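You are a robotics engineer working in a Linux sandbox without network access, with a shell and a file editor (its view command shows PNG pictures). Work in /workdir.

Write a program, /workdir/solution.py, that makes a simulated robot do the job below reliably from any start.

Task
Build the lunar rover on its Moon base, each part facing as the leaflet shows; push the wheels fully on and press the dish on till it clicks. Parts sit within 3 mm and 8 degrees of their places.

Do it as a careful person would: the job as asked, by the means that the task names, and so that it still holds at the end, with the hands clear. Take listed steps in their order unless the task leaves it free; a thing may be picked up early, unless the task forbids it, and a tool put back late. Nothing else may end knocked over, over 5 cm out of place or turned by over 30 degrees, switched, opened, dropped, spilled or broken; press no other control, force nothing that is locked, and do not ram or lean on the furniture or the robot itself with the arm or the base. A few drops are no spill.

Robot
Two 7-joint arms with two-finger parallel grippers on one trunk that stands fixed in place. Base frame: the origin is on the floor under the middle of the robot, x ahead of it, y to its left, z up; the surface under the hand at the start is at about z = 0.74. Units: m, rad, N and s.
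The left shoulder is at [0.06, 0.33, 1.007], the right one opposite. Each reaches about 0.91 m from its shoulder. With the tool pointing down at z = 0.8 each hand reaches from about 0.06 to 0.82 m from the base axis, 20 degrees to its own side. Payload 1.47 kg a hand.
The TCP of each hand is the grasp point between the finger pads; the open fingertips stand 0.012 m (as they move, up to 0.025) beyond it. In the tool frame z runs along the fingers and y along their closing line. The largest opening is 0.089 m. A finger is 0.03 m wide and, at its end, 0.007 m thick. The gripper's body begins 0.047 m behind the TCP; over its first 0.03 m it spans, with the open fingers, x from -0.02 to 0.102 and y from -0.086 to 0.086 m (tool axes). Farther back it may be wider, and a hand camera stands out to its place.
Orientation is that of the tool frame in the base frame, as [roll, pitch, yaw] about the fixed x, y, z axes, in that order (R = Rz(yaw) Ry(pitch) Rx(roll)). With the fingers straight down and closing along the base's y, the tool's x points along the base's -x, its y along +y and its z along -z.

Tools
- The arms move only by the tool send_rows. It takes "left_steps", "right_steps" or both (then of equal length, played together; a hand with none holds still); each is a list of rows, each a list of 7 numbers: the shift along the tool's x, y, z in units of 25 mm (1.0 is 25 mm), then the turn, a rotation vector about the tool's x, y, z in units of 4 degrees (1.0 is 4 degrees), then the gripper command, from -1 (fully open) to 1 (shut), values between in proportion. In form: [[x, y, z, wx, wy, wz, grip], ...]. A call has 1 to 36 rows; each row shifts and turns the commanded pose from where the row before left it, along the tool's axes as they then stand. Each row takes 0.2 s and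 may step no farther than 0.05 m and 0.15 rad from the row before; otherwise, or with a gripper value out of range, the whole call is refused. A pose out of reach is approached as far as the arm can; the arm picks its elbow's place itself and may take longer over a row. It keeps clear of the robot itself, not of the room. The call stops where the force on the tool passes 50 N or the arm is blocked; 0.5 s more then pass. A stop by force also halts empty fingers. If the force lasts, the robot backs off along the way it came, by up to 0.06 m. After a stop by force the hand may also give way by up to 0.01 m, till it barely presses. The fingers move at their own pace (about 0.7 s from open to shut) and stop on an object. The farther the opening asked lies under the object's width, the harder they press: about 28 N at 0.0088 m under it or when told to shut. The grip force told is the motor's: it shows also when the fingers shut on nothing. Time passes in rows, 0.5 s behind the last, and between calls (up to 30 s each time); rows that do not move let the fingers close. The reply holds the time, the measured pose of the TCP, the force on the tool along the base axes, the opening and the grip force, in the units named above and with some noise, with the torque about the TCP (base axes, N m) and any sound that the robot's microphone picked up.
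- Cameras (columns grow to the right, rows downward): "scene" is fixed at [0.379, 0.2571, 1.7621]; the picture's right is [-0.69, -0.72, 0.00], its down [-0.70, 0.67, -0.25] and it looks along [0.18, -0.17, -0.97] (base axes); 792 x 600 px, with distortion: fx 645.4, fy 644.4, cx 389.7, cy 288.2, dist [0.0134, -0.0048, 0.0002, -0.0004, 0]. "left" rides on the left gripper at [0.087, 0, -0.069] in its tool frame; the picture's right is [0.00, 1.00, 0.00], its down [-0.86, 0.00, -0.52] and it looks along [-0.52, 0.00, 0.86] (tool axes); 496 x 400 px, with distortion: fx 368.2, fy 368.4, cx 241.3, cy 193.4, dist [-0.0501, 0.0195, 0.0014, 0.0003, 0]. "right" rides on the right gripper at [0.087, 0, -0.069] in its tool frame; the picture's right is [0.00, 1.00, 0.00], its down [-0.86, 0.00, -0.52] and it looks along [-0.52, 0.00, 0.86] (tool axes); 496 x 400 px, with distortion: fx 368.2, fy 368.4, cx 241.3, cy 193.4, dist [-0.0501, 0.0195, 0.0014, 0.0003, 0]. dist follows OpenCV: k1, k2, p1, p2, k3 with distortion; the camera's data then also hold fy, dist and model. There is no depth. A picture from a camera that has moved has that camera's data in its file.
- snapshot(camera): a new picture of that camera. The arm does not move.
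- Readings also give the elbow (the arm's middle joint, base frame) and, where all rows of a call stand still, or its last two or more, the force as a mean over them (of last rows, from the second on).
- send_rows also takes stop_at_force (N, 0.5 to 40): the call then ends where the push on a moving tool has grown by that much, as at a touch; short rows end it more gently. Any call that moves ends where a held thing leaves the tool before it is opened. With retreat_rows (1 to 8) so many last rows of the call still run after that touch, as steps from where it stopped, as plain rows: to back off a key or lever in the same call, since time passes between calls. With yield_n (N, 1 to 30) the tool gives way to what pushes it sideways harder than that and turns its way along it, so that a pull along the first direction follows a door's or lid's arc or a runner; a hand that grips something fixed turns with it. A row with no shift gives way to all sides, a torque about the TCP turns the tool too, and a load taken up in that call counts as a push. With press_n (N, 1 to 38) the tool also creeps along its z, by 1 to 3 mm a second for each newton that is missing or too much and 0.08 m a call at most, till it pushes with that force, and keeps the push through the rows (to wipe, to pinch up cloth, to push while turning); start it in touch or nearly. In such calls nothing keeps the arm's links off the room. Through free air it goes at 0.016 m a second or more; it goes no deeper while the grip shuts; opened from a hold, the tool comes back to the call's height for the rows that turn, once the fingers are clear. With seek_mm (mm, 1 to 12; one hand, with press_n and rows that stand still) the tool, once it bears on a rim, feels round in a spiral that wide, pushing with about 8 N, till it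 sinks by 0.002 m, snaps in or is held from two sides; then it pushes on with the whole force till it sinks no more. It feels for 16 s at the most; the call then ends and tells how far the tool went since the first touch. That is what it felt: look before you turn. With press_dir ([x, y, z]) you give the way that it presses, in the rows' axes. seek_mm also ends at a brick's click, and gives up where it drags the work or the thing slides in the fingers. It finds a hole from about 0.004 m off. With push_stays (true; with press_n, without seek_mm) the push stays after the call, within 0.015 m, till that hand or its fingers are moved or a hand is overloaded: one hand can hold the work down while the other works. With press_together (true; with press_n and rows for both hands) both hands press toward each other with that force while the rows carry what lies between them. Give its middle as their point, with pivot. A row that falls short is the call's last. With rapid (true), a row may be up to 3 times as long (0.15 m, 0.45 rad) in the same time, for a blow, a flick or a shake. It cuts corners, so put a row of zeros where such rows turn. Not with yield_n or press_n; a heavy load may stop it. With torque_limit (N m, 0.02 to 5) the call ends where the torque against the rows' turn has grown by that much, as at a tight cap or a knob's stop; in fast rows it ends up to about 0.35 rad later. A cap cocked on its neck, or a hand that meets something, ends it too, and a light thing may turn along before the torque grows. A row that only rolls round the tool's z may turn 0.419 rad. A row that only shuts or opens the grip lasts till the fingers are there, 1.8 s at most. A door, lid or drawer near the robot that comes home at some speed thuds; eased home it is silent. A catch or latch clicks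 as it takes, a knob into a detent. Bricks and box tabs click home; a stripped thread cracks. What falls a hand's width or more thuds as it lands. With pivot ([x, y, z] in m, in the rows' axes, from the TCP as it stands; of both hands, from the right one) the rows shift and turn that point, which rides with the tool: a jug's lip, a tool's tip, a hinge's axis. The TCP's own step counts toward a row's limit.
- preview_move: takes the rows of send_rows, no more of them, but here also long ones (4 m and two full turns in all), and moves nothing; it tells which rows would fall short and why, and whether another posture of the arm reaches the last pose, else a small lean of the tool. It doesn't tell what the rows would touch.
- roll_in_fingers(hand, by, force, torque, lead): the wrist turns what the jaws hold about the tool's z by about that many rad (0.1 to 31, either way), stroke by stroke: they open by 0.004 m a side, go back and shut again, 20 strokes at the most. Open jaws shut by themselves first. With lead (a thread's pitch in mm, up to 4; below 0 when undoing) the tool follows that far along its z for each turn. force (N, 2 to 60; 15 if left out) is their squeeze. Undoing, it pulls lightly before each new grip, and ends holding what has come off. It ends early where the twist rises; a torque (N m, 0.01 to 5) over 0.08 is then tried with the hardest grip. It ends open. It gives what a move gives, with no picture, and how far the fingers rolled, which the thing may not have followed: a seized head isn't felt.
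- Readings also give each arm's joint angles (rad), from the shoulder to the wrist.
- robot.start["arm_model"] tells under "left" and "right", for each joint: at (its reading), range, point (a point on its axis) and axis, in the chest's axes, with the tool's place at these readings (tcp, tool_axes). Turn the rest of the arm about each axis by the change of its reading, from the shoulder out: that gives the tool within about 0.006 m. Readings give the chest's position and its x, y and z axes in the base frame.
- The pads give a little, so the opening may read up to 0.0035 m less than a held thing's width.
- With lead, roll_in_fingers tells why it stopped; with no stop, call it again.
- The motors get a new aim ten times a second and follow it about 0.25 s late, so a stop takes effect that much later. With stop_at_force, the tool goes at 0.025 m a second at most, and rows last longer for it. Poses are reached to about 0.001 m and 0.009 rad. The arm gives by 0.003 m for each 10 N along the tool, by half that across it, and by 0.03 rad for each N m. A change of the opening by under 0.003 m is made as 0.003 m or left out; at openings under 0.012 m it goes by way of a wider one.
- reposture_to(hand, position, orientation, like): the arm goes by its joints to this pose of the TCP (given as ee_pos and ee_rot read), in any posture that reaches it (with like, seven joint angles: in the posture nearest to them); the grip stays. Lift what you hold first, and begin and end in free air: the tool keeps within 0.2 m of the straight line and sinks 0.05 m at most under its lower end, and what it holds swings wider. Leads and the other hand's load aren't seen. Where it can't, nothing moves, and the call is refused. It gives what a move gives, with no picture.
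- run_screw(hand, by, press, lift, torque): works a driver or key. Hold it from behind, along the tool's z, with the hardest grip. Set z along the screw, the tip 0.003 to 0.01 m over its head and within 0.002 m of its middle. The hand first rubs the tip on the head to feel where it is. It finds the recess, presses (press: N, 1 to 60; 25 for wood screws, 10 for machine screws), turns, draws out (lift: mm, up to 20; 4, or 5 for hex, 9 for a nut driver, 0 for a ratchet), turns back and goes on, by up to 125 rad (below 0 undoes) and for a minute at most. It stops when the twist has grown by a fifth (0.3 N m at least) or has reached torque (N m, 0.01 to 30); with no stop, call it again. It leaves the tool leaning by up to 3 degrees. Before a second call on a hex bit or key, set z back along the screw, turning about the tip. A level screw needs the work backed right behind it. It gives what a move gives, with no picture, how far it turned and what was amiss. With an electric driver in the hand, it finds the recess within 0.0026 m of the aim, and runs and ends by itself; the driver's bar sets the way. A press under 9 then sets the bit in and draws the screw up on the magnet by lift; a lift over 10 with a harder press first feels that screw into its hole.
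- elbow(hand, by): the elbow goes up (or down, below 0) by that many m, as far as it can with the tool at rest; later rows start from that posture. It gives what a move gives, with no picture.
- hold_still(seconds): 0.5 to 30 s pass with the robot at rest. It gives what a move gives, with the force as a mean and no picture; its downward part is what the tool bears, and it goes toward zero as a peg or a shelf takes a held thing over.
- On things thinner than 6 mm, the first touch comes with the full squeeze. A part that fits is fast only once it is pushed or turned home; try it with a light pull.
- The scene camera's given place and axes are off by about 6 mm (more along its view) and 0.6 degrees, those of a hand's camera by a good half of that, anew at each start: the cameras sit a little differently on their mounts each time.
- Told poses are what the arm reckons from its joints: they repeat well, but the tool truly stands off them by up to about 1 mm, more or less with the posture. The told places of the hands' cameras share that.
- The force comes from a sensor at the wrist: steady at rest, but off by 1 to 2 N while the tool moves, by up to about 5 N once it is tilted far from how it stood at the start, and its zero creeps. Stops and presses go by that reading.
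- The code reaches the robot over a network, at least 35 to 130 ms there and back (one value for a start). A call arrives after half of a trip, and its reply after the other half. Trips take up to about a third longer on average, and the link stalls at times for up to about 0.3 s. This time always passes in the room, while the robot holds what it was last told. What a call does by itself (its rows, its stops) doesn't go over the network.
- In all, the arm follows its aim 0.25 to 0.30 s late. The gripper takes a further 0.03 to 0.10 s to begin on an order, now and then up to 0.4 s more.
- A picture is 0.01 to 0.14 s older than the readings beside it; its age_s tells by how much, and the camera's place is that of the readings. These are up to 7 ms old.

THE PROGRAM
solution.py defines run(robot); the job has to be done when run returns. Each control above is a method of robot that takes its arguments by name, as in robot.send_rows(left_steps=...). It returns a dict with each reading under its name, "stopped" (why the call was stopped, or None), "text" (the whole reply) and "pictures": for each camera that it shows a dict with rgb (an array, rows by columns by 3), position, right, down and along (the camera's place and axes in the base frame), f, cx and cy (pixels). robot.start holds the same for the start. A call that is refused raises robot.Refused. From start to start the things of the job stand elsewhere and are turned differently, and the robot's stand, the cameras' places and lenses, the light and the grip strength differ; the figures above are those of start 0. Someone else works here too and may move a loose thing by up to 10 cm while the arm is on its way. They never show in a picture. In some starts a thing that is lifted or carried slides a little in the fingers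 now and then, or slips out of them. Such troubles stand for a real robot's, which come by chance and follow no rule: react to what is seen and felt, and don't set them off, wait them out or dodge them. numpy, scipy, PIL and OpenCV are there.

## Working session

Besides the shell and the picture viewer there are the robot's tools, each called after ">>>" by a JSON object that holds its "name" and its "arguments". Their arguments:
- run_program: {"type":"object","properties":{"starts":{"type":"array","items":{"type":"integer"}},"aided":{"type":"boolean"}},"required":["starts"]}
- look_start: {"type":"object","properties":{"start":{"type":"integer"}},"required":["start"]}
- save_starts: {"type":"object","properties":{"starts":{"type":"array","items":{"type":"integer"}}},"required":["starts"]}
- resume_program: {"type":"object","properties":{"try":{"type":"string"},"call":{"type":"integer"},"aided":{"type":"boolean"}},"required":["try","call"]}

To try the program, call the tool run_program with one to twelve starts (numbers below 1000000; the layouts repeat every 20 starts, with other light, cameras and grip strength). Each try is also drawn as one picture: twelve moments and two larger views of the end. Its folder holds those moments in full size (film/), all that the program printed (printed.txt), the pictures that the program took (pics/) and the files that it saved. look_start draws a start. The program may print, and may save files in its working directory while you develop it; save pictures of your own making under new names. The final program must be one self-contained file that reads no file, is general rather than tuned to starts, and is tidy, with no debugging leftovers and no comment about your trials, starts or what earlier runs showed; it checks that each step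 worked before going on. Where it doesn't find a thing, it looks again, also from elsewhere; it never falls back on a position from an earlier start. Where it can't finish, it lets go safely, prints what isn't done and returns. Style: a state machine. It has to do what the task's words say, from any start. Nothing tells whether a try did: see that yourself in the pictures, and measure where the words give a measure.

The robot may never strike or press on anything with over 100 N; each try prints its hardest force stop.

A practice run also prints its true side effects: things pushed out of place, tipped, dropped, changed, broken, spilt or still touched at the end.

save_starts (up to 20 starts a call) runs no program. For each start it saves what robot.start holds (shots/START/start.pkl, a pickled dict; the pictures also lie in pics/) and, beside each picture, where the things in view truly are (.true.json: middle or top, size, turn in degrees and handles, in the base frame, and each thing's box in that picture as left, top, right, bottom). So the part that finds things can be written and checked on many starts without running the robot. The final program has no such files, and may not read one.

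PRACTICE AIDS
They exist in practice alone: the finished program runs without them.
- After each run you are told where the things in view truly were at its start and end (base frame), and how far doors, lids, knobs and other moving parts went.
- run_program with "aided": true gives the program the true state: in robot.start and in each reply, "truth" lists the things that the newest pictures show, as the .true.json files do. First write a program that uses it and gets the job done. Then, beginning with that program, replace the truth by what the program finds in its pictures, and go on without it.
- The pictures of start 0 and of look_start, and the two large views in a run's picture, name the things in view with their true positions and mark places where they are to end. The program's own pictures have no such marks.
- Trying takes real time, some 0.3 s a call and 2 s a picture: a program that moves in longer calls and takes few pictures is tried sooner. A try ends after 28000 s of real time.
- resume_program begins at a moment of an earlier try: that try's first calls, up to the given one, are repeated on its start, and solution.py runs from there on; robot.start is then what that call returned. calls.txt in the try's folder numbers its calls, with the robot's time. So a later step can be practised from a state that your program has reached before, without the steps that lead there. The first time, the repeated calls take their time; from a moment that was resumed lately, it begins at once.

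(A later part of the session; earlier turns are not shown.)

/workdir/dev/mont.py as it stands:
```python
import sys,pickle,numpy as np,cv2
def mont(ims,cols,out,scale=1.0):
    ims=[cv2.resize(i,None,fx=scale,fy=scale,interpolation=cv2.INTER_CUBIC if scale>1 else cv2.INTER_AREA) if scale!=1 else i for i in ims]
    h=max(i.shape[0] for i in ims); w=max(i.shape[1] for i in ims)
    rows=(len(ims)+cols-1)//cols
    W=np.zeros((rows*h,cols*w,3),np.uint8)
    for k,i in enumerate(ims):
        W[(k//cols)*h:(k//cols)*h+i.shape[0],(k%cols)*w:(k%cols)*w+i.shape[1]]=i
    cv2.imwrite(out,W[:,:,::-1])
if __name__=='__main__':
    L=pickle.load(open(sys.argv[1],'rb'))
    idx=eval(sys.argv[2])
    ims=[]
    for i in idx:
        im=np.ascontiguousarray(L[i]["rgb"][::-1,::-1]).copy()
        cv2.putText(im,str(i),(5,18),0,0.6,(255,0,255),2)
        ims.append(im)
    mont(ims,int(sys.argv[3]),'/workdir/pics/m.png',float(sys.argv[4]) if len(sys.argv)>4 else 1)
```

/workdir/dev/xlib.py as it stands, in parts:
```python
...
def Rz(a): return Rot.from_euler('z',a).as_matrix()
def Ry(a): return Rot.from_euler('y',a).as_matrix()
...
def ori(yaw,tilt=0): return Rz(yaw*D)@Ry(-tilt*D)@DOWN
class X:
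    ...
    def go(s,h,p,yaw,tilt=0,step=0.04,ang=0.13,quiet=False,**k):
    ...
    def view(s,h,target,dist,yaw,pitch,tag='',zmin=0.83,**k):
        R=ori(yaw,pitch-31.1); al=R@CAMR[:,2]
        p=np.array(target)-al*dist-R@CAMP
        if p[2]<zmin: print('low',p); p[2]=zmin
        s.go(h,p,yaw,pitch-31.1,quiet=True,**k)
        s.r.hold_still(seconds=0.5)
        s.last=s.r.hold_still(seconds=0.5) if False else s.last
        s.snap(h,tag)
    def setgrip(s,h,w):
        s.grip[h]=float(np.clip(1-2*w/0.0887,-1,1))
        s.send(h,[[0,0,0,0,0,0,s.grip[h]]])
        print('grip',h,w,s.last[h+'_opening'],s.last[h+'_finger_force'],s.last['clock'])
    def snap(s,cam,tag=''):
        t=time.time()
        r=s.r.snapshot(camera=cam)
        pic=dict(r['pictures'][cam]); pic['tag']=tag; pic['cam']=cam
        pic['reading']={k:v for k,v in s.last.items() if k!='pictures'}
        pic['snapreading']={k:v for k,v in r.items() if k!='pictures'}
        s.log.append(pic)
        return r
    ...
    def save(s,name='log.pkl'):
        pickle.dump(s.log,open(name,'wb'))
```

View /workdir/pics/m.png

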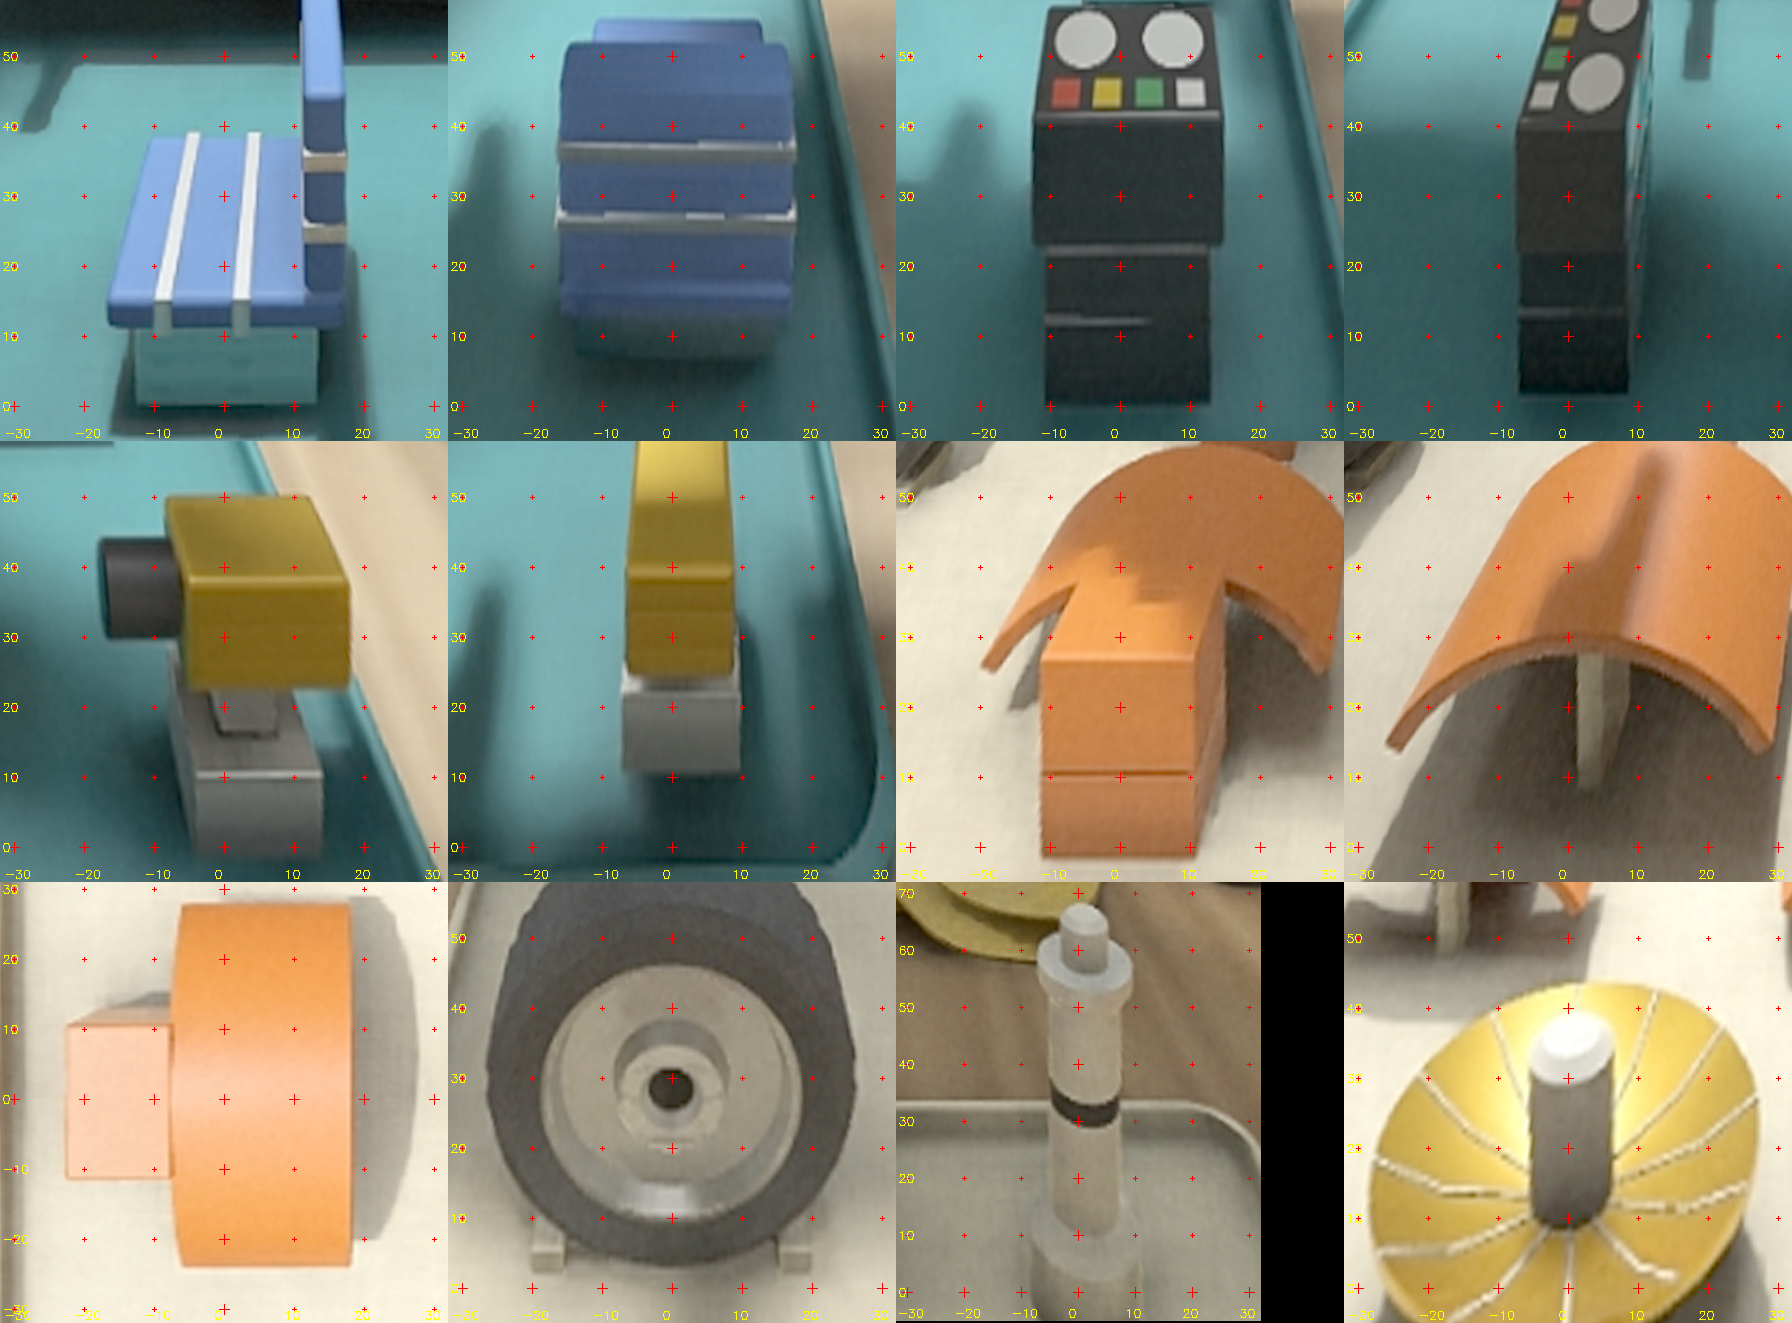

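View /workdir/pics/ma.png

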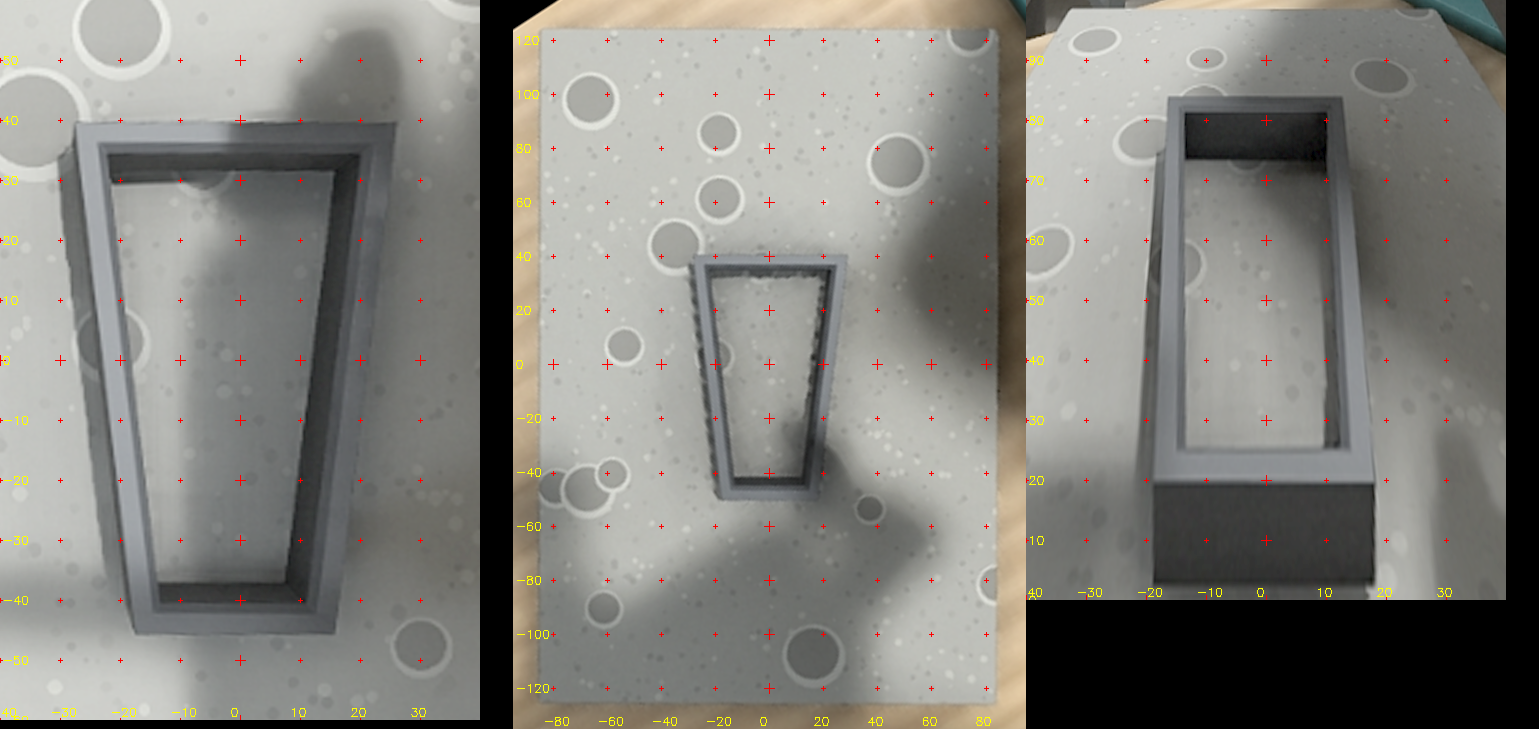

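```bash
cd /workdir/dev && cat > p1_geom.py <<'EOF'
import cv2
import numpy as np
from scipy.spatial.transform import Rotation

MM = 1e-3
DEG = np.pi / 180
EX, EY, EZ = np.eye(3)


# ---------------------------------------------------------------- poses

def frame(position=(0, 0, 0), rotation=None):
    """4 x 4 pose from a position and a rotation matrix."""
    pose = np.eye(4)
    pose[:3, 3] = position
    if rotation is not None:
        pose[:3, :3] = rotation
    return pose


def rot(vector):
    return Rotation.from_rotvec(np.array(vector, float)).as_matrix()


def rotvec(matrix):
    return Rotation.from_matrix(matrix[:3, :3]).as_rotvec()


def planar(x, y, z, yaw=0.0):
    return frame((x, y, z), rot(EZ * yaw))


def inverse(pose):
    return frame(-pose[:3, :3].T @ pose[:3, 3], pose[:3, :3].T)


def apply(pose, points):
    return np.asarray(points) @ pose[:3, :3].T + pose[:3, 3]


def nudge(twist):
    """Pose from a shift and a rotation vector."""
    return frame(twist[:3], rot(twist[3:]))


def twist_of(pose):
    return np.r_[pose[:3, 3], rotvec(pose)]


def yaw_of(pose):
    return float(np.arctan2(pose[1, 0], pose[0, 0]))


def wrap(angle, period=2 * np.pi):
    return (angle + period / 2) % period - period / 2


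def unit(vectors):
    return vectors / np.maximum(np.linalg.norm(vectors, axis=-1, keepdims=True), 1e-12)


# ---------------------------------------------------------------- shapes

WHITE, GREY, BLACK, ORANGE, BLUE, GOLD = range(6)


class Shape:
    """A part's surface, given in mm and kept in m: triangles that hide things, edges that show."""

    def __init__(self):
        self.tris = np.zeros((0, 3, 3))
        self.tri_paint = np.zeros(0, int)
        self.ends = np.zeros((0, 2, 3))
        self.normals = np.zeros((0, 2, 3))
        self.crease = np.zeros(0)
        self.outline = np.zeros(0)
        self.paint = np.zeros(0, int)

    def _edges(self, start, end, normal_a, normal_b, crease, outline, paint):
        count = len(start)
        self.ends = np.r_[self.ends, np.stack([start, end], 1)]
        self.normals = np.r_[self.normals, np.stack([normal_a, normal_b], 1)]
        self.crease = np.r_[self.crease, np.broadcast_to(crease, count)]
        self.outline = np.r_[self.outline, np.broadcast_to(outline, count)]
        self.paint = np.r_[self.paint, np.full(count, paint)]

    def loft(self, rings, paint, crease=0.5, outline=1.0):
        """A solid through rings of equally many points; crease and outline weigh its edges."""
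        a = np.array(rings, float) * MM
        b = np.roll(a, -1, 1)
        centres = np.broadcast_to(a.mean(1, keepdims=True), a.shape)
        tris = np.concatenate([np.stack(corners, -2).reshape(-1, 3, 3) for corners in (
            (a[:-1], b[:-1], b[1:]), (a[:-1], b[1:], a[1:]),
            (centres[0], b[0], a[0]), (centres[-1], a[-1], b[-1]))])
        if np.linalg.det(tris).sum() < 0:
            return self.loft(np.array(rings)[:, ::-1], paint, crease, outline)
        side = unit(np.cross(b[1:] - a[:-1], a[1:] - b[:-1]))
        first = unit(np.cross(b[0] - centres[0], a[0] - centres[0]))
        last = unit(np.cross(a[-1] - centres[-1], b[-1] - centres[-1]))
        faces = np.concatenate([first[None], side, last[None]])
        for edge in ((a, b, faces[:-1], faces[1:]), (a[:-1], a[1:], side, np.roll(side, 1, 1))):
            start, end, one, other = (item.reshape(-1, 3) for item in edge)
            sharp = np.sum(one * other, 1) < np.cos(35 * DEG)
            self._edges(start, end, one, other, crease * sharp, outline, paint)
        self.tris = np.r_[self.tris, tris]
        self.tri_paint = np.r_[self.tri_paint, np.full(len(tris), paint)]
        return self

    def box(self, x, y, z, paint, **weights):
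        corners = [(x[0], y[0]), (x[1], y[0]), (x[1], y[1]), (x[0], y[1])]
        return self.loft([[(u, v, w) for u, v in corners] for w in z], paint, **weights)

    def lathe(self, profile, paint, centre=(0, 0, 0), axis=2, sides=20, **weights):
        """A turned solid; the profile lists (radius, place along the axis)."""
        return self.loft([circle(r, h, axis, sides) + centre for r, h in profile], paint, **weights)

    def mark(self, points, normal, weight=1.0, closed=False):
        """A painted line on a face with that normal."""
        points = np.array(points, float) * MM
        start, end = (points, np.roll(points, -1, 0)) if closed else (points[:-1], points[1:])
        normal = np.broadcast_to(normal, start.shape)
        self._edges(start, end, normal, normal, weight, 0.0, WHITE)
        return self


def circle(radius, height, axis=2, sides=20):
    angle = (np.arange(sides) + 0.5) * 2 * np.pi / sides
    radius = radius * (1 + (np.pi / sides) ** 2 / 3)
    ring = np.c_[radius * np.cos(angle), radius * np.sin(angle), np.full(sides, height)]
    return np.roll(ring, (axis + 1) % 3, axis=1)


def span(middle, size):
    return middle - size / 2, middle + size / 2


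def hidden(points, tris, margin=0.4 * MM):
    """Which points lie behind the triangles; all in camera axes."""
    if not len(points) or not len(tris):
        return np.zeros(len(points), bool)
    flat = tris[..., :2] / np.maximum(tris[..., 2:], 1e-3)
    seen = points[:, :2] / points[:, 2:]
    near = np.all((flat.max(1) >= seen.min(0)) & (flat.min(1) <= seen.max(0)), 1)
    tris = tris[near & (tris[..., 2].min(1) > 0.01)]
    tris = tris[np.linalg.det(tris) < -1e-13]
    if not len(tris):
        return np.zeros(len(points), bool)
    dual = np.linalg.inv(tris).astype(np.float32)
    points = (points - margin * unit(points)).astype(np.float32)
    a, b, c = (points @ dual[:, :, k].T for k in range(3))
    return np.any((a >= 0) & (b >= 0) & (c >= 0) & (a + b + c > 1), 1)
EOF
cat > pmodels.py <<'EOF'
from p1_geom import *
P0={
'chassis':dict(hw=42,y0=-116,y1=99,z0=26,z1=34,ay=68.5,az=30,ar=3,ax=67,cr=4,cx=46,
  fx=33.5,fy=68.5,fw=7,fl=14,sh=9,sx=21,sy=21.5,sw=16,sl=10,ky=-20.5,kw=14,kl=7,cx_=24,cy=-104.5,cw=8,cl=9,mx=-24,my=-104.5,mr=4,
  gw=30,g0=-80.5,g1=-44.5,gz=52,ww=30,w0=60.5,w1=94,wz=51.5,s0=68.5,s1=86.5,st=2.5),
'base':dict(hw=85,hl=125,z=14,top=32,y0=-45.3,y1=39.5,w0=16.8,w1=26.7,iy0=-40,iy1=34,iw0=12,iw1=21,ch=2,chz=3),
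'seat':dict(bw=26,b0=-13,b1=13,bz=11,w=33,y0=-16.5,y1=17,z1=16,r0=11.5,r1=17,top=46,rw=33,s0=-8.5,s1=2.5,st=2.3,t0=25.5,t1=35.5),
'console':dict(bw=24,bl=16,bz=22,w=28,y0=-8,y1=8,top=41,dx=6.7,dy=2.5,dr=4.7,ez=34.5,er=4.7,ex=6.7),
'camera':dict(bw=18,bl=18,bz=11,nw=8,nl=8,w=14,y0=-9,y1=13,z0=23,z1=38,lr=5,ly=-22,lz=31),
'fender':dict(bw=15,bl=22,bz=27,x0=7.5,x1=32.5,R=32.5,t=2.2,cz=-4,a=57.5),
'wheel':dict(R=26.5,hw=9,sr=25,sw=7.5,rim=18.5,rim2=17,dish=5,hub=8,hubw=8.5,hole=3),
'mast':dict(br=9.5,bz=11,r=6,fz0=54,fz1=58,fr=8,sr=4,top=66,k0=33,k1=36),
'dish':dict(br=8,bz=11,R=26,rz=20,t=1.5,cz=13,pr=6,top=34,mr=17,mz=15),
}
class NS:
    def __init__(s,d): s.__dict__.update(d)
def chassis(p):
    s=Shape()
    s.box((-p.hw,p.hw),(p.y0,p.y1),(p.z0,p.z1),WHITE)
    zz=(p.z1,p.z1+p.sh); w=dict(crease=0.4,outline=0.4)
    for a in (-1,1):
        for b in (-1,1):
            s.lathe([(p.ar,a*p.cx),(p.ar,a*(p.ax-1)),(p.ar-1,a*p.ax)],GREY,(0,b*p.ay,p.az),0,12,crease=0)
            s.lathe([(p.cr,a*p.hw),(p.cr,a*p.cx)],BLACK,(0,b*p.ay,p.az),0,12)
            s.box(span(a*p.fx,p.fw),span(b*p.fy,p.fl),zz,WHITE,**w)
        s.box(span(a*p.sx,p.sw),span(p.sy,p.sl),zz,WHITE,**w)
    s.box(span(0,p.kw),span(p.ky,p.kl),zz,WHITE,**w)
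    s.box(span(p.cx_,p.cw),span(p.cy,p.cl),zz,WHITE,**w)
    s.lathe([(p.mr,zz[0]),(p.mr,zz[1])],WHITE,(p.mx,p.my,0),2,12,**w)
    s.box(span(0,p.gw),(p.g0,p.g1),(p.z1,p.gz),GOLD)
    s.box(span(0,p.ww),(p.w0,p.w1),(p.z1,p.wz),WHITE,**w)
    for y in (*span(p.s0,p.st),*span(p.s1,p.st)):
        s.mark([(-p.ww/2,y,p.wz+.3),(p.ww/2,y,p.wz+.3)],EZ)
    return s
def trap(w0,w1,y0,y1,z): return [(-w0,y0,z),(w0,y0,z),(w1,y1,z),(-w1,y1,z)]
CR=[(-66.5,97.5,9.2),(-18.5,85.5,6.6),(-18.3,61,7.4),(-35,44,8.8),(47.8,75,10),(-53.5,7,6),(37.5,-53.5,4.8),(-61,-90.5,5.8),(16,-107.5,10)]
for i,c in enumerate(CR):
    for k,v in zip('xyr',c): P0['base'][f'c{k}{i}']=v
def base(p):
    s=Shape()
    s.box((-p.hw,p.hw),(-p.hl,p.hl),(0,p.z),GREY,crease=1)
    s.loft([trap(p.w0,p.w1,p.y0,p.y1,p.z),trap(p.w0,p.w1,p.y0,p.y1,p.top),trap(p.iw0+p.ch,p.iw1+p.ch,p.iy0-p.ch,p.iy1+p.ch,p.top),trap(p.iw0,p.iw1,p.iy0,p.iy1,p.top-p.chz),trap(p.iw0,p.iw1,p.iy0,p.iy1,p.z)],BLACK)
    for i in range(len(CR)):
        s.mark(circle(getattr(p,f'cr{i}'),p.z,2,12)+(getattr(p,f'cx{i}'),getattr(p,f'cy{i}'),0),EZ,closed=True)
    return s
def seat(p):
    s=Shape()
    s.box(span(0,p.bw),(p.b0,p.b1),(0,p.bz),GREY,crease=.3,outline=.4)
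    s.box(span(0,p.w),(p.y0,p.y1),(p.bz,p.z1),BLUE,crease=.3)
    s.box(span(0,p.rw),(p.r0,p.r1),(p.z1,p.top),BLUE,crease=.3)
    for y in (*span(p.s0,p.st),*span(p.s1,p.st)): s.mark([(-p.w/2,y,p.z1+.2),(p.w/2,y,p.z1+.2)],EZ)
    for z in (*span(p.t0,p.st),*span(p.t1,p.st)):
        s.mark([(-p.w/2,p.r0-.3,z),(p.w/2,p.r0-.3,z)],-EY,.5); s.mark([(-p.w/2,p.r1+.3,z),(p.w/2,p.r1+.3,z)],EY,.5)
    return s
def console(p):
    s=Shape()
    s.box(span(0,p.bw),span(0,p.bl),(0,p.bz),BLACK,crease=.1)
    s.box(span(0,p.w),(p.y0,p.y1),(p.bz,p.top),BLACK,crease=.2)
    for a in (-1,1):
        s.mark(circle(p.dr,p.top,2,12)+(a*p.dx,p.dy,0),EZ,closed=True)
        s.mark(circle(p.er,p.y1,1,12)+(a*p.ex,0,p.ez),EY,closed=True)
    return s
def camera(p):
    s=Shape()
    s.box(span(0,p.bw),span(0,p.bl),(0,p.bz),GREY)
    s.box(span(0,p.nw),span(0,p.nl),(p.bz,p.z0),GREY,crease=.2,outline=.5)
    s.box(span(0,p.w),(p.y0,p.y1),(p.z0,p.z1),GOLD)
    s.lathe([(p.lr,p.y0),(p.lr,p.ly)],BLACK,(0,0,p.lz),1,16,crease=.2)
    return s
def fender(p):
    s=Shape()
    s.box(span(0,p.bw),span(0,p.bl),(0,p.bz),ORANGE)
    s.loft([[(x,r*np.sin(a),p.cz+r*np.cos(a)) for x,r in ((p.x0,p.R-p.t),(p.x1,p.R-p.t),(p.x1,p.R),(p.x0,p.R))] for a in np.linspace(-p.a,p.a,17)*DEG],ORANGE,crease=.2)
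    return s
def wheel(p):
    s=Shape()
    s.lathe([(p.rim,-p.dish),(p.rim,-p.hw),(p.sr,-p.hw),(p.R,-p.sw),(p.R,p.sw),(p.sr,p.hw),(p.rim,p.hw),(p.rim,p.dish)],BLACK,axis=0,sides=36,crease=0)
    s.lathe([(p.hub,-p.hubw),(p.hub,p.hubw)],GREY,axis=0,sides=16,crease=.2,outline=.2)
    for a in (-1,1):
        s.mark(circle(p.rim2,a*p.hw,0,24),a*EX,closed=True)
        s.mark(circle(p.hole,a*p.hubw,0,12),a*EX,closed=True)
    return s
def mast(p):
    s=Shape()
    s.lathe([(p.br,0),(p.br,p.bz),(p.r,p.bz),(p.r,p.fz0),(p.fr,p.fz0),(p.fr,p.fz1),(p.sr,p.fz1),(p.sr,p.top)],WHITE)
    for z in (p.k0,p.k1):
        c=circle(p.r+.2,z,2,16); s.mark(c,unit((c+np.roll(c,-1,0))*[1,1,0]),closed=True)
    return s
def dish(p):
    s=Shape()
    s.lathe([(p.br,0),(p.br,p.bz)],GREY)
    s.lathe([(p.br,p.bz),(p.mr,p.mz-p.t),(p.R,p.rz-p.t),(p.R,p.rz),(p.mr,p.mz),(p.pr,p.cz)],GOLD,sides=36,crease=.3)
    s.lathe([(p.pr,p.cz),(p.pr,p.top)],GREY)
    return s
def build(kind,d): return globals()[kind](NS(d))
EOF
cat > p3_view.py <<'EOF'
# ---------------------------------------------------------------- pictures

def pose_of(picture):
    axes = np.array([picture["right"], picture["down"], picture["along"]], float).T
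    u, _, vt = np.linalg.svd(axes)
    return frame(picture["position"], u @ vt)


class View:
    """A picture with its lens and its camera's pose."""

    def __init__(self, picture, correction=np.eye(4)):
        self.rgb = cv2.GaussianBlur(np.asarray(picture["rgb"], np.float32), (0, 0), 0.6)
        self.size = np.array(self.rgb.shape[1::-1])
        self.focal = np.array([picture["f"], picture.get("fy", picture["f"])], float)
        self.centre = np.array([picture["cx"], picture["cy"]], float)
        self.dist = np.array(picture.get("dist", np.zeros(5)), float)
        self.told = pose_of(picture)
        self.pose = self.told @ correction
        self.blockers = np.zeros((0, 3, 3))

    def pixels(self, points):
        """Pixels of points given in the camera's axes."""
        depth = np.maximum(points[..., 2], 1e-3)
        x, y = np.clip(points[..., 0] / depth, -1.2, 1.2), np.clip(points[..., 1] / depth, -1.2, 1.2)
        k1, k2, p1, p2, k3 = self.dist
        rr = x * x + y * y
        gain = 1 + rr * (k1 + rr * (k2 + rr * k3))
        return np.stack([x * gain + 2 * p1 * x * y + p2 * (rr + 2 * x * x),
                         y * gain + p1 * (rr + 2 * y * y) + 2 * p2 * x * y], -1) * self.focal + self.centre

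    def project(self, points):
        return self.pixels(apply(inverse(self.pose), points))

    def inside(self, pixels, border=3):
        return np.all((pixels >= border) & (pixels <= self.size - 1 - border), -1)

    def on_plane(self, pixels, height):
        """Where the rays of these pixels meet a level plane."""
        matrix = np.array([[self.focal[0], 0, self.centre[0]], [0, self.focal[1], self.centre[1]], [0, 0, 1]])
        flat = cv2.undistortPoints(np.array(pixels, float).reshape(-1, 1, 2), matrix, self.dist).reshape(-1, 2)
        rays = np.c_[flat, np.ones(len(flat))] @ self.pose[:3, :3].T
        return self.pose[:3, 3] + rays * (height - self.pose[2, 3]) / np.minimum(rays[:, 2:], -0.05)


def lookup(image, pixels):
    pixels = pixels.astype(np.float32)
    return cv2.remap(image, pixels[..., 0], pixels[..., 1], cv2.INTER_LINEAR, borderMode=cv2.BORDER_REPLICATE)


class Trace:
    """Points along the edges of a shape that a view should show."""

    def __init__(self, shape, local, view, blockers, spacing=3.0):
        eye = inverse(local)[:3, 3]
        facing = np.einsum("eki,ei->ek", shape.normals, unit(eye - shape.ends.mean(1)))
        rim = (facing[:, 0] > 0) != (facing[:, 1] > 0)
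        weight = np.where(rim, shape.outline, shape.crease * (facing.min(1) > 0.12))
        edges = np.flatnonzero(weight > 0)
        ends = view.pixels(apply(local, shape.ends[edges]))
        reach = np.r_[0, np.cumsum(np.minimum(np.linalg.norm(ends[:, 1] - ends[:, 0], axis=1), 600))]
        marks = np.arange(spacing / 2, reach[-1], spacing)
        index = np.searchsorted(reach, marks) - 1
        edge, share = edges[index], (marks - reach[index]) / np.diff(reach)[index]
        way = shape.ends[edge, 1] - shape.ends[edge, 0]
        points = shape.ends[edge, 0] + way * share[:, None]
        seen = apply(local, points)
        pixels = view.pixels(seen)
        keep = view.inside(pixels) & (seen[:, 2] > 0.03)
        keep[keep] = ~hidden(seen[keep], np.r_[apply(local, shape.tris), blockers])
        self.edge, self.share, self.points, self.pixels = edge[keep], share[keep], points[keep], pixels[keep]
        self.weight, self.rim, self.paint = weight[self.edge], rim[self.edge], shape.paint[self.edge]
        ahead = view.pixels(apply(local, self.points + 0.1 * MM * unit(way[keep]))) - self.pixels
        outward = view.pixels(apply(local, self.points + 0.1 * MM * shape.normals[self.edge].sum(1))) - self.pixels
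        normal = unit(ahead[:, ::-1] * (1, -1))
        self.normal = normal * np.where(np.sum(normal * outward, 1) < 0, -1, 1)[:, None]

    def contrast(self, view, offsets):
        """How strong an edge the picture has at each offset (pixels, half a pixel apart) across each point."""
        offsets = np.r_[offsets[0] - 1, offsets[0] - 0.5, offsets, offsets[-1] + 0.5, offsets[-1] + 1]
        across = self.pixels[:, None] + offsets[None, :, None] * self.normal[:, None]
        along = self.normal[:, None, ::-1] * (1, -1)
        colour = sum(lookup(view.rgb, across + k * along) for k in (-1.2, 0, 1.2)) / 3
        step = colour[:, 3:-1] - colour[:, 1:-3]
        return np.linalg.norm(step, axis=2), (colour[:, 4:] + colour[:, :-4]).mean(2) / 2
EOF
cat > offfit.py <<'EOF'
import pickle,json,sys
from pmodels import *
exec(open('/workdir/dev/p3_view.py').read())
import scipy.sparse as sp
from mont import mont
def draw(view,items,scale=2,crop=None):
    im=cv2.resize(np.clip(view.rgb,0,255).astype(np.uint8),None,fx=scale,fy=scale,interpolation=cv2.INTER_CUBIC)
    inv=inverse(view.pose); allp=[]
    for k,(s,T) in enumerate(items):
        bl=np.concatenate([view.blockers]+[apply(inv@T2,s2.tris) for j,(s2,T2) in enumerate(items) if j!=k])
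        t=Trace(s,inv@T,view,bl,6/scale)
        for u,w in zip((t.pixels+.5)*scale-.5,t.rim): cv2.circle(im,(int(u[0]*16),int(u[1]*16)),12,(255,0,255) if w else (0,255,0),-1,cv2.LINE_AA,4)
    if crop is not None:
        c=((view.project(crop[0])+.5)*scale).astype(int); r=crop[1]
        im=np.pad(im,((r,r),(r,r),(0,0)))[max(c[1],0):c[1]+2*r,max(c[0],0):c[0]+2*r]
    return np.ascontiguousarray(im[::-1,::-1])
def match(t,view,sig):
    R=max(2.0,np.ceil(2.5*sig)); off=np.arange(-R,R+.01,.5)
    g,b=t.contrast(view,off); e=g/(b+40)
    peak=(g[:,1:-1]>=g[:,:-2])&(g[:,1:-1]>g[:,2:])
    q=e[:,1:-1]**2/(e[:,1:-1]**2+0.08**2)
    sc=peak*q*np.exp(-off[1:-1]**2/2/sig**2)*(e[:,1:-1]**.5)
    j=sc.argmax(1); i=np.arange(len(j))
    a,m,c=g[i,j],g[i,j+1],g[i,j+2]
    d=off[j+1]+0.25*(a-c)/np.minimum(a-2*m+c,-1e-6)
    d=np.clip(d,-R,R)
    return d,t.weight*q[i,j]*peak[i,j]*np.exp(-d**2/2/sig**2)
def fit(L,objs,PR,sigs,fixed=(),HE=None,maxd=0.36,pose_prior=None):
    """objs: list of [kind,T,(optional view ids)]"""
    views=[View(p) for p in L]
    HE=HE or {h:np.r_[[p['he'] for p in L if p['cam']==h][0]]*1e-3 for h in set(p['cam'] for p in L)}
    V=np.zeros((len(L),6)); kinds=sorted(set(o[0] for o in objs))
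    col={};n=0
    for k in kinds: col[k]=n; n+=len(PR[k])
    for i in range(len(objs)): col['o',i]=n; n+=6
    for h in HE: col[h]=n; n+=6
    for i in range(len(L)): col['v',i]=n; n+=6
    PI={k:dict(PR[k]) for k in kinds}; T0=[o[1].copy() for o in objs]
    for sig in sigs:
        S={k:build(k,PR[k]) for k in kinds}
        dS={k:np.array([(build(k,{**PR[k],a:PR[k][a]+.01}).ends-S[k].ends)/.01 for a in PR[k]]) for k in kinds}
        H=np.zeros((n,n)); g=np.zeros(n); tot=[];
        for vi,(v,p) in enumerate(zip(views,L)):
            v.pose=v.told@nudge(HE[p['cam']])@nudge(V[vi]); inv=inverse(v.pose)
            for oi,o in enumerate(objs):
                k,T=o[:2]
                if len(o)>2 and vi not in o[2]: continue
                loc=inv@T
                if np.linalg.norm(loc[:3,3])>maxd or not v.inside(v.pixels(loc[:3,3]),-150): continue
                bl=np.concatenate([np.zeros((0,3,3))]+[apply(inv@q[1],S[q[0]].tris) for j,q in enumerate(objs) if j!=oi and (len(q)<3 or vi in q[2]) and np.linalg.norm(q[1][:3,3]-T[:3,3])<0.2])
                t=Trace(S[k],loc,v,bl,2.5)
                if len(t.edge)<10: continue
                d,w=match(t,v,sig)
                if p.get('fingers',True): w=w*~((t.pixels[:,1]>255)&((t.pixels[:,0]<135)|(t.pixels[:,0]>365)))
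                X=apply(loc,t.points)
                G=np.stack([np.sum((v.pixels(X+1e-5*e)-t.pixels)*t.normal,1)/1e-5 for e in np.eye(3)],1)
                Gm=G@loc[:3,:3]
                dP=dS[k][:,t.edge,0]*(1-t.share[:,None])+dS[k][:,t.edge,1]*t.share[:,None]
                Jc=-np.c_[G,np.cross(X,G)]*1e-3
                J=np.c_[np.einsum('pni,ni->np',dP,Gm),np.c_[Gm,np.cross(t.points,Gm)]*1e-3,Jc,Jc]
                ix=np.r_[col[k]+np.arange(len(PR[k])),col['o',oi]+np.arange(6),col[p['cam']]+np.arange(6),col['v',vi]+np.arange(6)]
                w=w/0.8**2
                H[np.ix_(ix,ix)]+=J.T@(J*w[:,None]); g[ix]+=J.T@(w*d); tot.append((w.sum(),(w*d*d).sum(),t.weight.sum()/.64))
        def prior(c,val,sd):
            ix=c+np.arange(len(val)); H[ix,ix]+=1/np.array(sd,float)**2; g[ix]-=np.array(val)/np.array(sd,float)**2
        for k in kinds: prior(col[k],[PR[k][a]-PI[k][a] for a in PR[k]],[1e-3 if (k,a) in fixed or k in fixed else 1. for a in PR[k]])
        for i,o in enumerate(objs):
            sd=pose_prior(i,o) if pose_prior else ([1,1,.1,.1,.5,20] if o[0]=='wheel' else [1,1,.05,.1,.1,20])
            prior(col['o',i],twist_of(inverse(T0[i])@o[1])*1e3,sd)
        for h in HE: prior(col[h],HE[h]*1e3,[4,4,4,7,7,7])
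        for i in range(len(L)): prior(col['v',i],V[i]*1e3,[.3,.3,.3,.7,.7,.7])
        x=np.linalg.solve(H,g)
        for k in kinds:
            for j,a in enumerate(PR[k]): PR[k][a]+=x[col[k]+j]
        for i,o in enumerate(objs): o[1]=o[1]@nudge(x[col['o',i]:][:6]*1e-3)
        for h in HE: HE[h]=HE[h]+x[col[h]:][:6]*1e-3
        for i in range(len(L)): V[i]+=x[col['v',i]:][:6]*1e-3
        tot=np.array(tot).sum(0); print('sig',sig,'inl %.2f rms %.2f'%(tot[0]/tot[2],np.sqrt(tot[1]/tot[0])),{h:(HE[h]*1e3).round(1) for h in HE},V.std(0).round(5)*1e3)
    for vi,(v,p) in enumerate(zip(views,L)): v.pose=v.told@nudge(HE[p['cam']])@nudge(V[vi])
    return views,HE,V
EOF
cat > fit12.py <<'EOF'
from offfit import *
L=pickle.load(open('c12.pkl','rb'))
def o(k,x,y,z,yaw,off=(0,0,0)): return [k,planar(x,y,z,yaw*DEG)@frame(np.array(off)*MM)]
objs=[o('chassis',.537,.319,.744,-90,(0,8.5,0)),o('base',.505,.021,.74,57),o('seat',.525,.207,.744,-90),o('seat',.59,.207,.744,-90),o('console',.465,.21,.744,-90),o('camera',.654,.207,.744,-90,(0,4.5,0)),o('mast',.64,-.343,.744,-90),o('dish',.573,-.342,.744,0)]
objs+=[o('wheel',.445,y,.7705,-90) for y in (-.19,-.24,-.29,-.34)]+[o('fender',x,y,.744,-90,(-12.5,0,0)) for x in (.535,.63) for y in (-.193,-.266)]
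PR={k:{a:float(b) for a,b in v.items()} for k,v in P0.items()}
views,HE,V=fit(L,objs,PR,[3,2,1.5],fixed=list(PR))
views,HE,V=fit(L,objs,PR,[2,2,1.5,1.5,1.2,1,1,.8,.8],HE=HE,fixed=[('seat','b0'),('seat','b1')][:0])
for k in PR: print(k,' '.join(f'{a}={b:.1f}' for a,b in PR[k].items()))
for k,T in objs: print(k,(T[:3,3]*1000).round(1),round(yaw_of(T)/DEG,2))
pickle.dump((PR,objs,[v.pose for v in views],HE,V),open('fit12.pkl','wb'))
EOF
time python3 fit12.py
```

```text
sig 3 inl 0.66 rms 1.59 {'right': array([ 0.2,  0.2, -0.8, -2.6,  9.4,  0.9]), 'left': array([ 1.6, -2.4,  2. , -3. ,  7.2, -5.5])} [0.46 0.42 0.47 1.46 1.22 0.95]
sig 2 inl 0.68 rms 0.95 {'right': array([ 0.4,  0.3, -0.5, -1.3,  9. ,  1.8]), 'left': array([ 1.6, -2.3,  1.8, -2.5,  7.2, -5.2])} [0.5  0.47 0.52 1.52 1.18 1.05]
sig 1.5 inl 0.65 rms 0.79 {'right': array([ 0.5,  0.3, -0.5, -0.9,  8.6,  2.7]), 'left': array([ 1.7, -2.3,  1.8, -2.3,  6.9, -4.8])} [0.5  0.47 0.53 1.41 1.12 1.07]
sig 2 inl 0.64 rms 1.10 {'right': array([ 0.7, -0.1, -1.9, -2.6,  7.6,  2. ]), 'left': array([ 1.9, -2.4,  2.1, -3.1,  5.9, -4.3])} [0.18 0.22 0.25 0.58 0.74 0.6 ]
sig 2 inl 0.73 rms 0.68 {'right': array([ 0.7, -0. , -2.5, -2.5,  7.3,  2.6]), 'left': array([ 1.9, -2.5,  2.4, -3.4,  5.8, -4.1])} [0.22 0.26 0.28 0.63 0.65 0.61]
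sig 1.5 inl 0.73 rms 0.49 {'right': array([ 0.8, -0.1, -2.6, -2.5,  7.1,  3. ]), 'left': array([ 1.9, -2.6,  2.4, -3.7,  5.8, -4.3])} [0.21 0.27 0.3  0.61 0.6  0.57]
sig 1.5 inl 0.73 rms 0.47 {'right': array([ 0.8, -0.1, -2.6, -2.5,  7.1,  3.1]), 'left': array([ 1.9, -2.6,  2.5, -3.8,  5.8, -4.4])} [0.21 0.27 0.3  0.62 0.6  0.58]
sig 1.2 inl 0.71 rms 0.42 {'right': array([ 0.8, -0.1, -2.6, -2.5,  6.9,  3.3]), 'left': array([ 1.9, -2.6,  2.5, -3.8,  5.7, -4.4])} [0.2  0.27 0.3  0.58 0.55 0.53]
sig 1 inl 0.70 rms 0.39 {'right': array([ 0.8, -0.1, -2.5, -2.5,  6.9,  3.4]), 'left': array([ 1.9, -2.6,  2.5, -3.9,  5.7, -4.5])} [0.2  0.26 0.29 0.56 0.51 0.5 ]
sig 1 inl 0.70 rms 0.39 {'right': array([ 0.8, -0.1, -2.5, -2.6,  6.9,  3.4]), 'left': array([ 1.9, -2.6,  2.5, -3.9,  5.7, -4.6])} [0.2  0.26 0.29 0.56 0.5  0.5 ]
sig 0.8 inl 0.67 rms 0.35 {'right': array([ 0.8, -0.1, -2.4, -2.6,  6.8,  3.4]), 'left': array([ 1.9, -2.7,  2.4, -4. ,  5.7, -4.7])} [0.19 0.25 0.28 0.53 0.46 0.49]
sig 0.8 inl 0.67 rms 0.35 {'right': array([ 0.8, -0.1, -2.4, -2.6,  6.8,  3.4]), 'left': array([ 1.9, -2.7,  2.4, -4.1,  5.6, -4.7])} [0.19 0.25 0.28 0.53 0.45 0.48]
chassis hw=42.4 y0=-114.9 y1=99.9 z0=26.4 z1=33.6 ay=68.0 az=29.9 ar=3.0 ax=66.6 cr=3.9 cx=46.2 fx=33.0 fy=68.0 fw=6.8 fl=12.8 sh=10.4 sx=21.0 sy=22.0 sw=15.8 sl=9.8 ky=-20.0 kw=13.8 kl=6.7 cx_=24.0 cy=-103.1 cw=7.9 cl=7.9 mx=-24.0 my=-103.1 mr=4.4 gw=29.2 g0=-79.7 g1=-44.6 gz=51.7 ww=29.7 w0=60.3 w1=93.7 wz=51.6 s0=67.6 s1=86.6 st=3.0
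base hw=84.9 hl=124.4 z=14.7 top=31.0 y0=-45.8 y1=40.1 w0=16.8 w1=27.1 iy0=-41.0 iy1=35.2 iw0=12.4 iw1=21.7 ch=1.4 chz=1.4 cx0=-66.9 cy0=97.4 cr0=9.7 cx1=-18.6 cy1=86.1 cr1=6.6 cx2=-18.2 cy2=61.8 cr2=7.5 cx3=-34.4 cy3=44.4 cr3=8.6 cx4=47.2 cy4=75.2 cr4=9.5 cx5=-53.2 cy5=7.3 cr5=6.0 cx6=37.7 cy6=-52.7 cr6=4.6 cx7=-60.6 cy7=-90.0 cr7=5.7 cx8=16.8 cy8=-106.4 cr8=9.4
seat bw=30.1 b0=-12.8 b1=13.1 bz=12.1 w=33.5 y0=-16.4 y1=16.8 z1=16.3 r0=11.5 r1=16.9 top=44.9 rw=33.3 s0=-8.6 s1=2.4 st=2.3 t0=26.3 t1=36.2
console bw=23.7 bl=15.8 bz=22.5 w=27.5 y0=-7.7 y1=7.8 top=41.0 dx=7.0 dy=2.4 dr=4.4 ez=34.2 er=4.7 ex=7.0
camera bw=17.9 bl=17.9 bz=11.6 nw=8.8 nl=7.9 w=15.4 y0=-9.7 y1=13.7 z0=22.4 z1=37.4 lr=5.6 ly=-20.7 lz=29.9
fender bw=14.7 bl=21.8 bz=28.3 x0=7.2 x1=33.0 R=32.5 t=2.8 cz=-4.2 a=59.4
wheel R=26.8 hw=8.6 sr=24.5 sw=6.6 rim=18.4 rim2=18.4 dish=5.0 hub=6.8 hubw=8.1 hole=3.1
mast br=9.5 bz=12.0 r=5.9 fz0=55.1 fz1=58.1 fr=8.0 sr=4.0 top=65.0 k0=34.3 k1=34.3
dish br=8.9 bz=11.0 R=27.0 rz=20.8 t=2.7 cz=11.9 pr=6.0 top=32.4 mr=17.4 mz=14.5
chassis [545.1 318.1 743.8] -90.1
base [504.4  20.1 740.2] 56.77
seat [524.8 206.1 744.2] -90.06
seat [589.8 206.  744.2] -90.09
console [464.9 209.2 743.7] -90.07
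camera [658.  205.9 743.9] -90.03
mast [ 640.3 -342.1  744. ] -91.5
dish [ 573.2 -341.   743.8] 0.3
wheel [ 445.3 -188.6  770.5] -90.07
wheel [ 445.2 -238.6  770.6] -90.15
wheel [ 445.1 -288.7  770.5] -90.06
wheel [ 445.  -338.7  770.5] -90.29
fender [ 535.4 -178.6  744. ] -90.09
fender [ 535.3 -251.8  744. ] -90.07
fender [ 630.5 -178.8  744.1] -90.13
fender [ 630.4 -251.9  744.1] -90.07
real	0m18.839s
user	0m29.333s
sys	0m0.692s
```

```bash
cd /workdir/dev && cat > show12.py <<'EOF'
from offfit import *
L=pickle.load(open('c12.pkl','rb'))
PR,objs,poses,HE,V=pickle.load(open('fit12.pkl','rb'))
items=[(build(k,PR[k]),T) for k,T in objs]
ims=[]
for vi,oi,sc in ((19,2,3),(24,4,3),(32,5,3),(42,1,2),(48,8,3),(56,12,3),(64,6,3),(68,7,3)):
    v=View(L[vi]); v.pose=poses[vi]
    c=objs[oi][1][:3,3]+[0,0,0.022 if objs[oi][0]!='wheel' else 0]
    ims.append(draw(v,[it for it in items if np.linalg.norm(it[1][:3,3]-c)<0.12],sc,(c,200)))
mont(ims,4,'/workdir/pics/m.png')
EOF
python3 show12.py
```

```text
(no output)
```

View /workdir/pics/m.png

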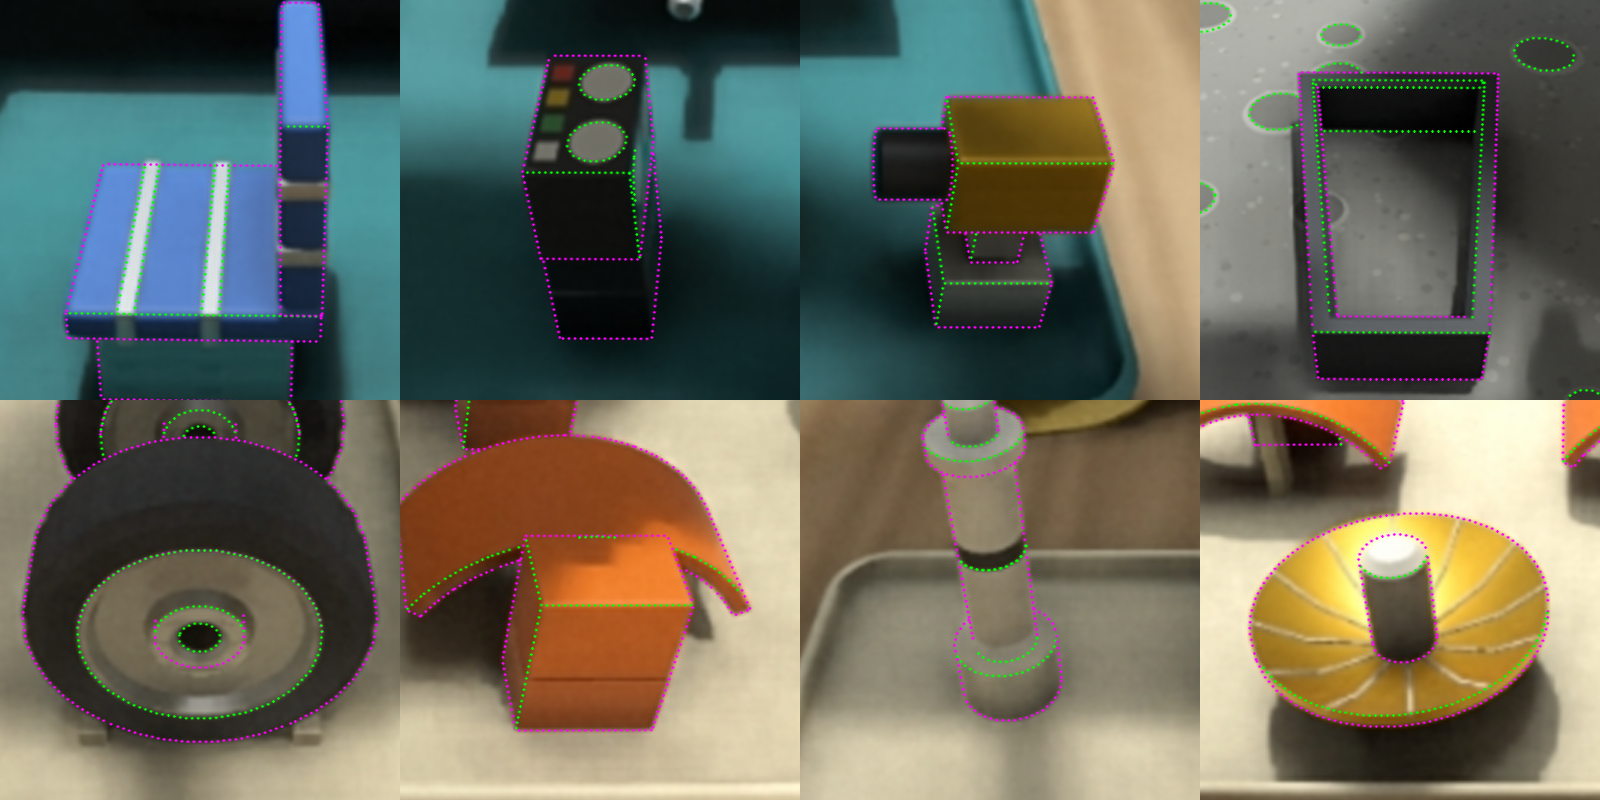

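```bash
cd /workdir/dev && cat > e3.py <<'EOF'
def run(robot):
    x=X(robot)
    def still(t=0.5):
        x.last=robot.hold_still(seconds=t); return x.last
    def rep(tag,h):
        print(tag,x.last[h+'_ee_pos'],x.last[h+'_ee_rot'],'F',x.last[h+'_wrist_force'],'T',x.last[h+'_wrist_torque'],'o',x.last[h+'_opening'],x.last[h+'_finger_force'],x.last['stopped'],x.last['clock'])
    x.go('right',[0.40,-0.45,1.05],0)
    x.go('left',[0.72,0.06,0.90],30); x.go('left',[0.72,0.06,0.80],30)
    for w in (0.0887,0.075,0.06,0.045,0.03,0.015,0.0):
        x.setgrip('left',w); still(); x.snap('left','finger')
        x.go('left',[0.72,0.06,0.745],30,stop_at_force=3,step=0.004,quiet=True); rep('touch','left')
        still(); rep('   ','left')
        x.go('left',[0.72,0.06,0.775],30,quiet=True)
    print(x.last['text'])
    x.setgrip('left',0.0887)
    x.go('left',[0.72,0.06,0.88],30)
    C=np.array([0.5451-0.006,0.3181,0.0])
    x.go('left',C+[0,0,0.86],0); still(); x.go('left',C+[0,0,0.82],0); still(); x.snap('left','pre')
    x.go('left',C+[0,0,0.776],0,stop_at_force=5); still(); rep('down','left'); x.snap('left','down')
    x.setgrip('left',0.0); still(); rep('shut','left'); x.snap('left','shut')
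    x.go('left',C+[0,0,0.85],0); still(1); rep('up','left'); x.snap('left','up')
    x.go('left',[0.5,0.12,1.12],0); still()
    for yaw,pitch in ((-270,120),(-270,95)):
        x.go('right',[0.45,-0.25,1.0],-270)
        x.view('right',[0.5,0.12,1.10],0.26,yaw,pitch,'under')
    x.snap('left','under')
    x.go('right',[0.45,-0.3,1.0],-270)
    x.go('right',[0.45,-0.3,1.0],-10)
    B=np.array([0.5044,0.0201,0])+Rz(56.8*D)@[0,-0.006,0]
    x.go('left',B+[0,0,0.86],146.9); still(); x.snap('left','over')
    x.go('left',B+[0,0,0.812],146.9); still(); x.snap('left','over'); rep('over','left')
    x.go('left',B+[0,0,0.78],146.9,stop_at_force=6,step=0.003); rep('in','left'); print(x.last['text'])
    still(); rep('in','left'); x.snap('left','in')
    x.save()
EOF
cat xlib.py e3.py > ../solution.py
```

```text
(no output)
```

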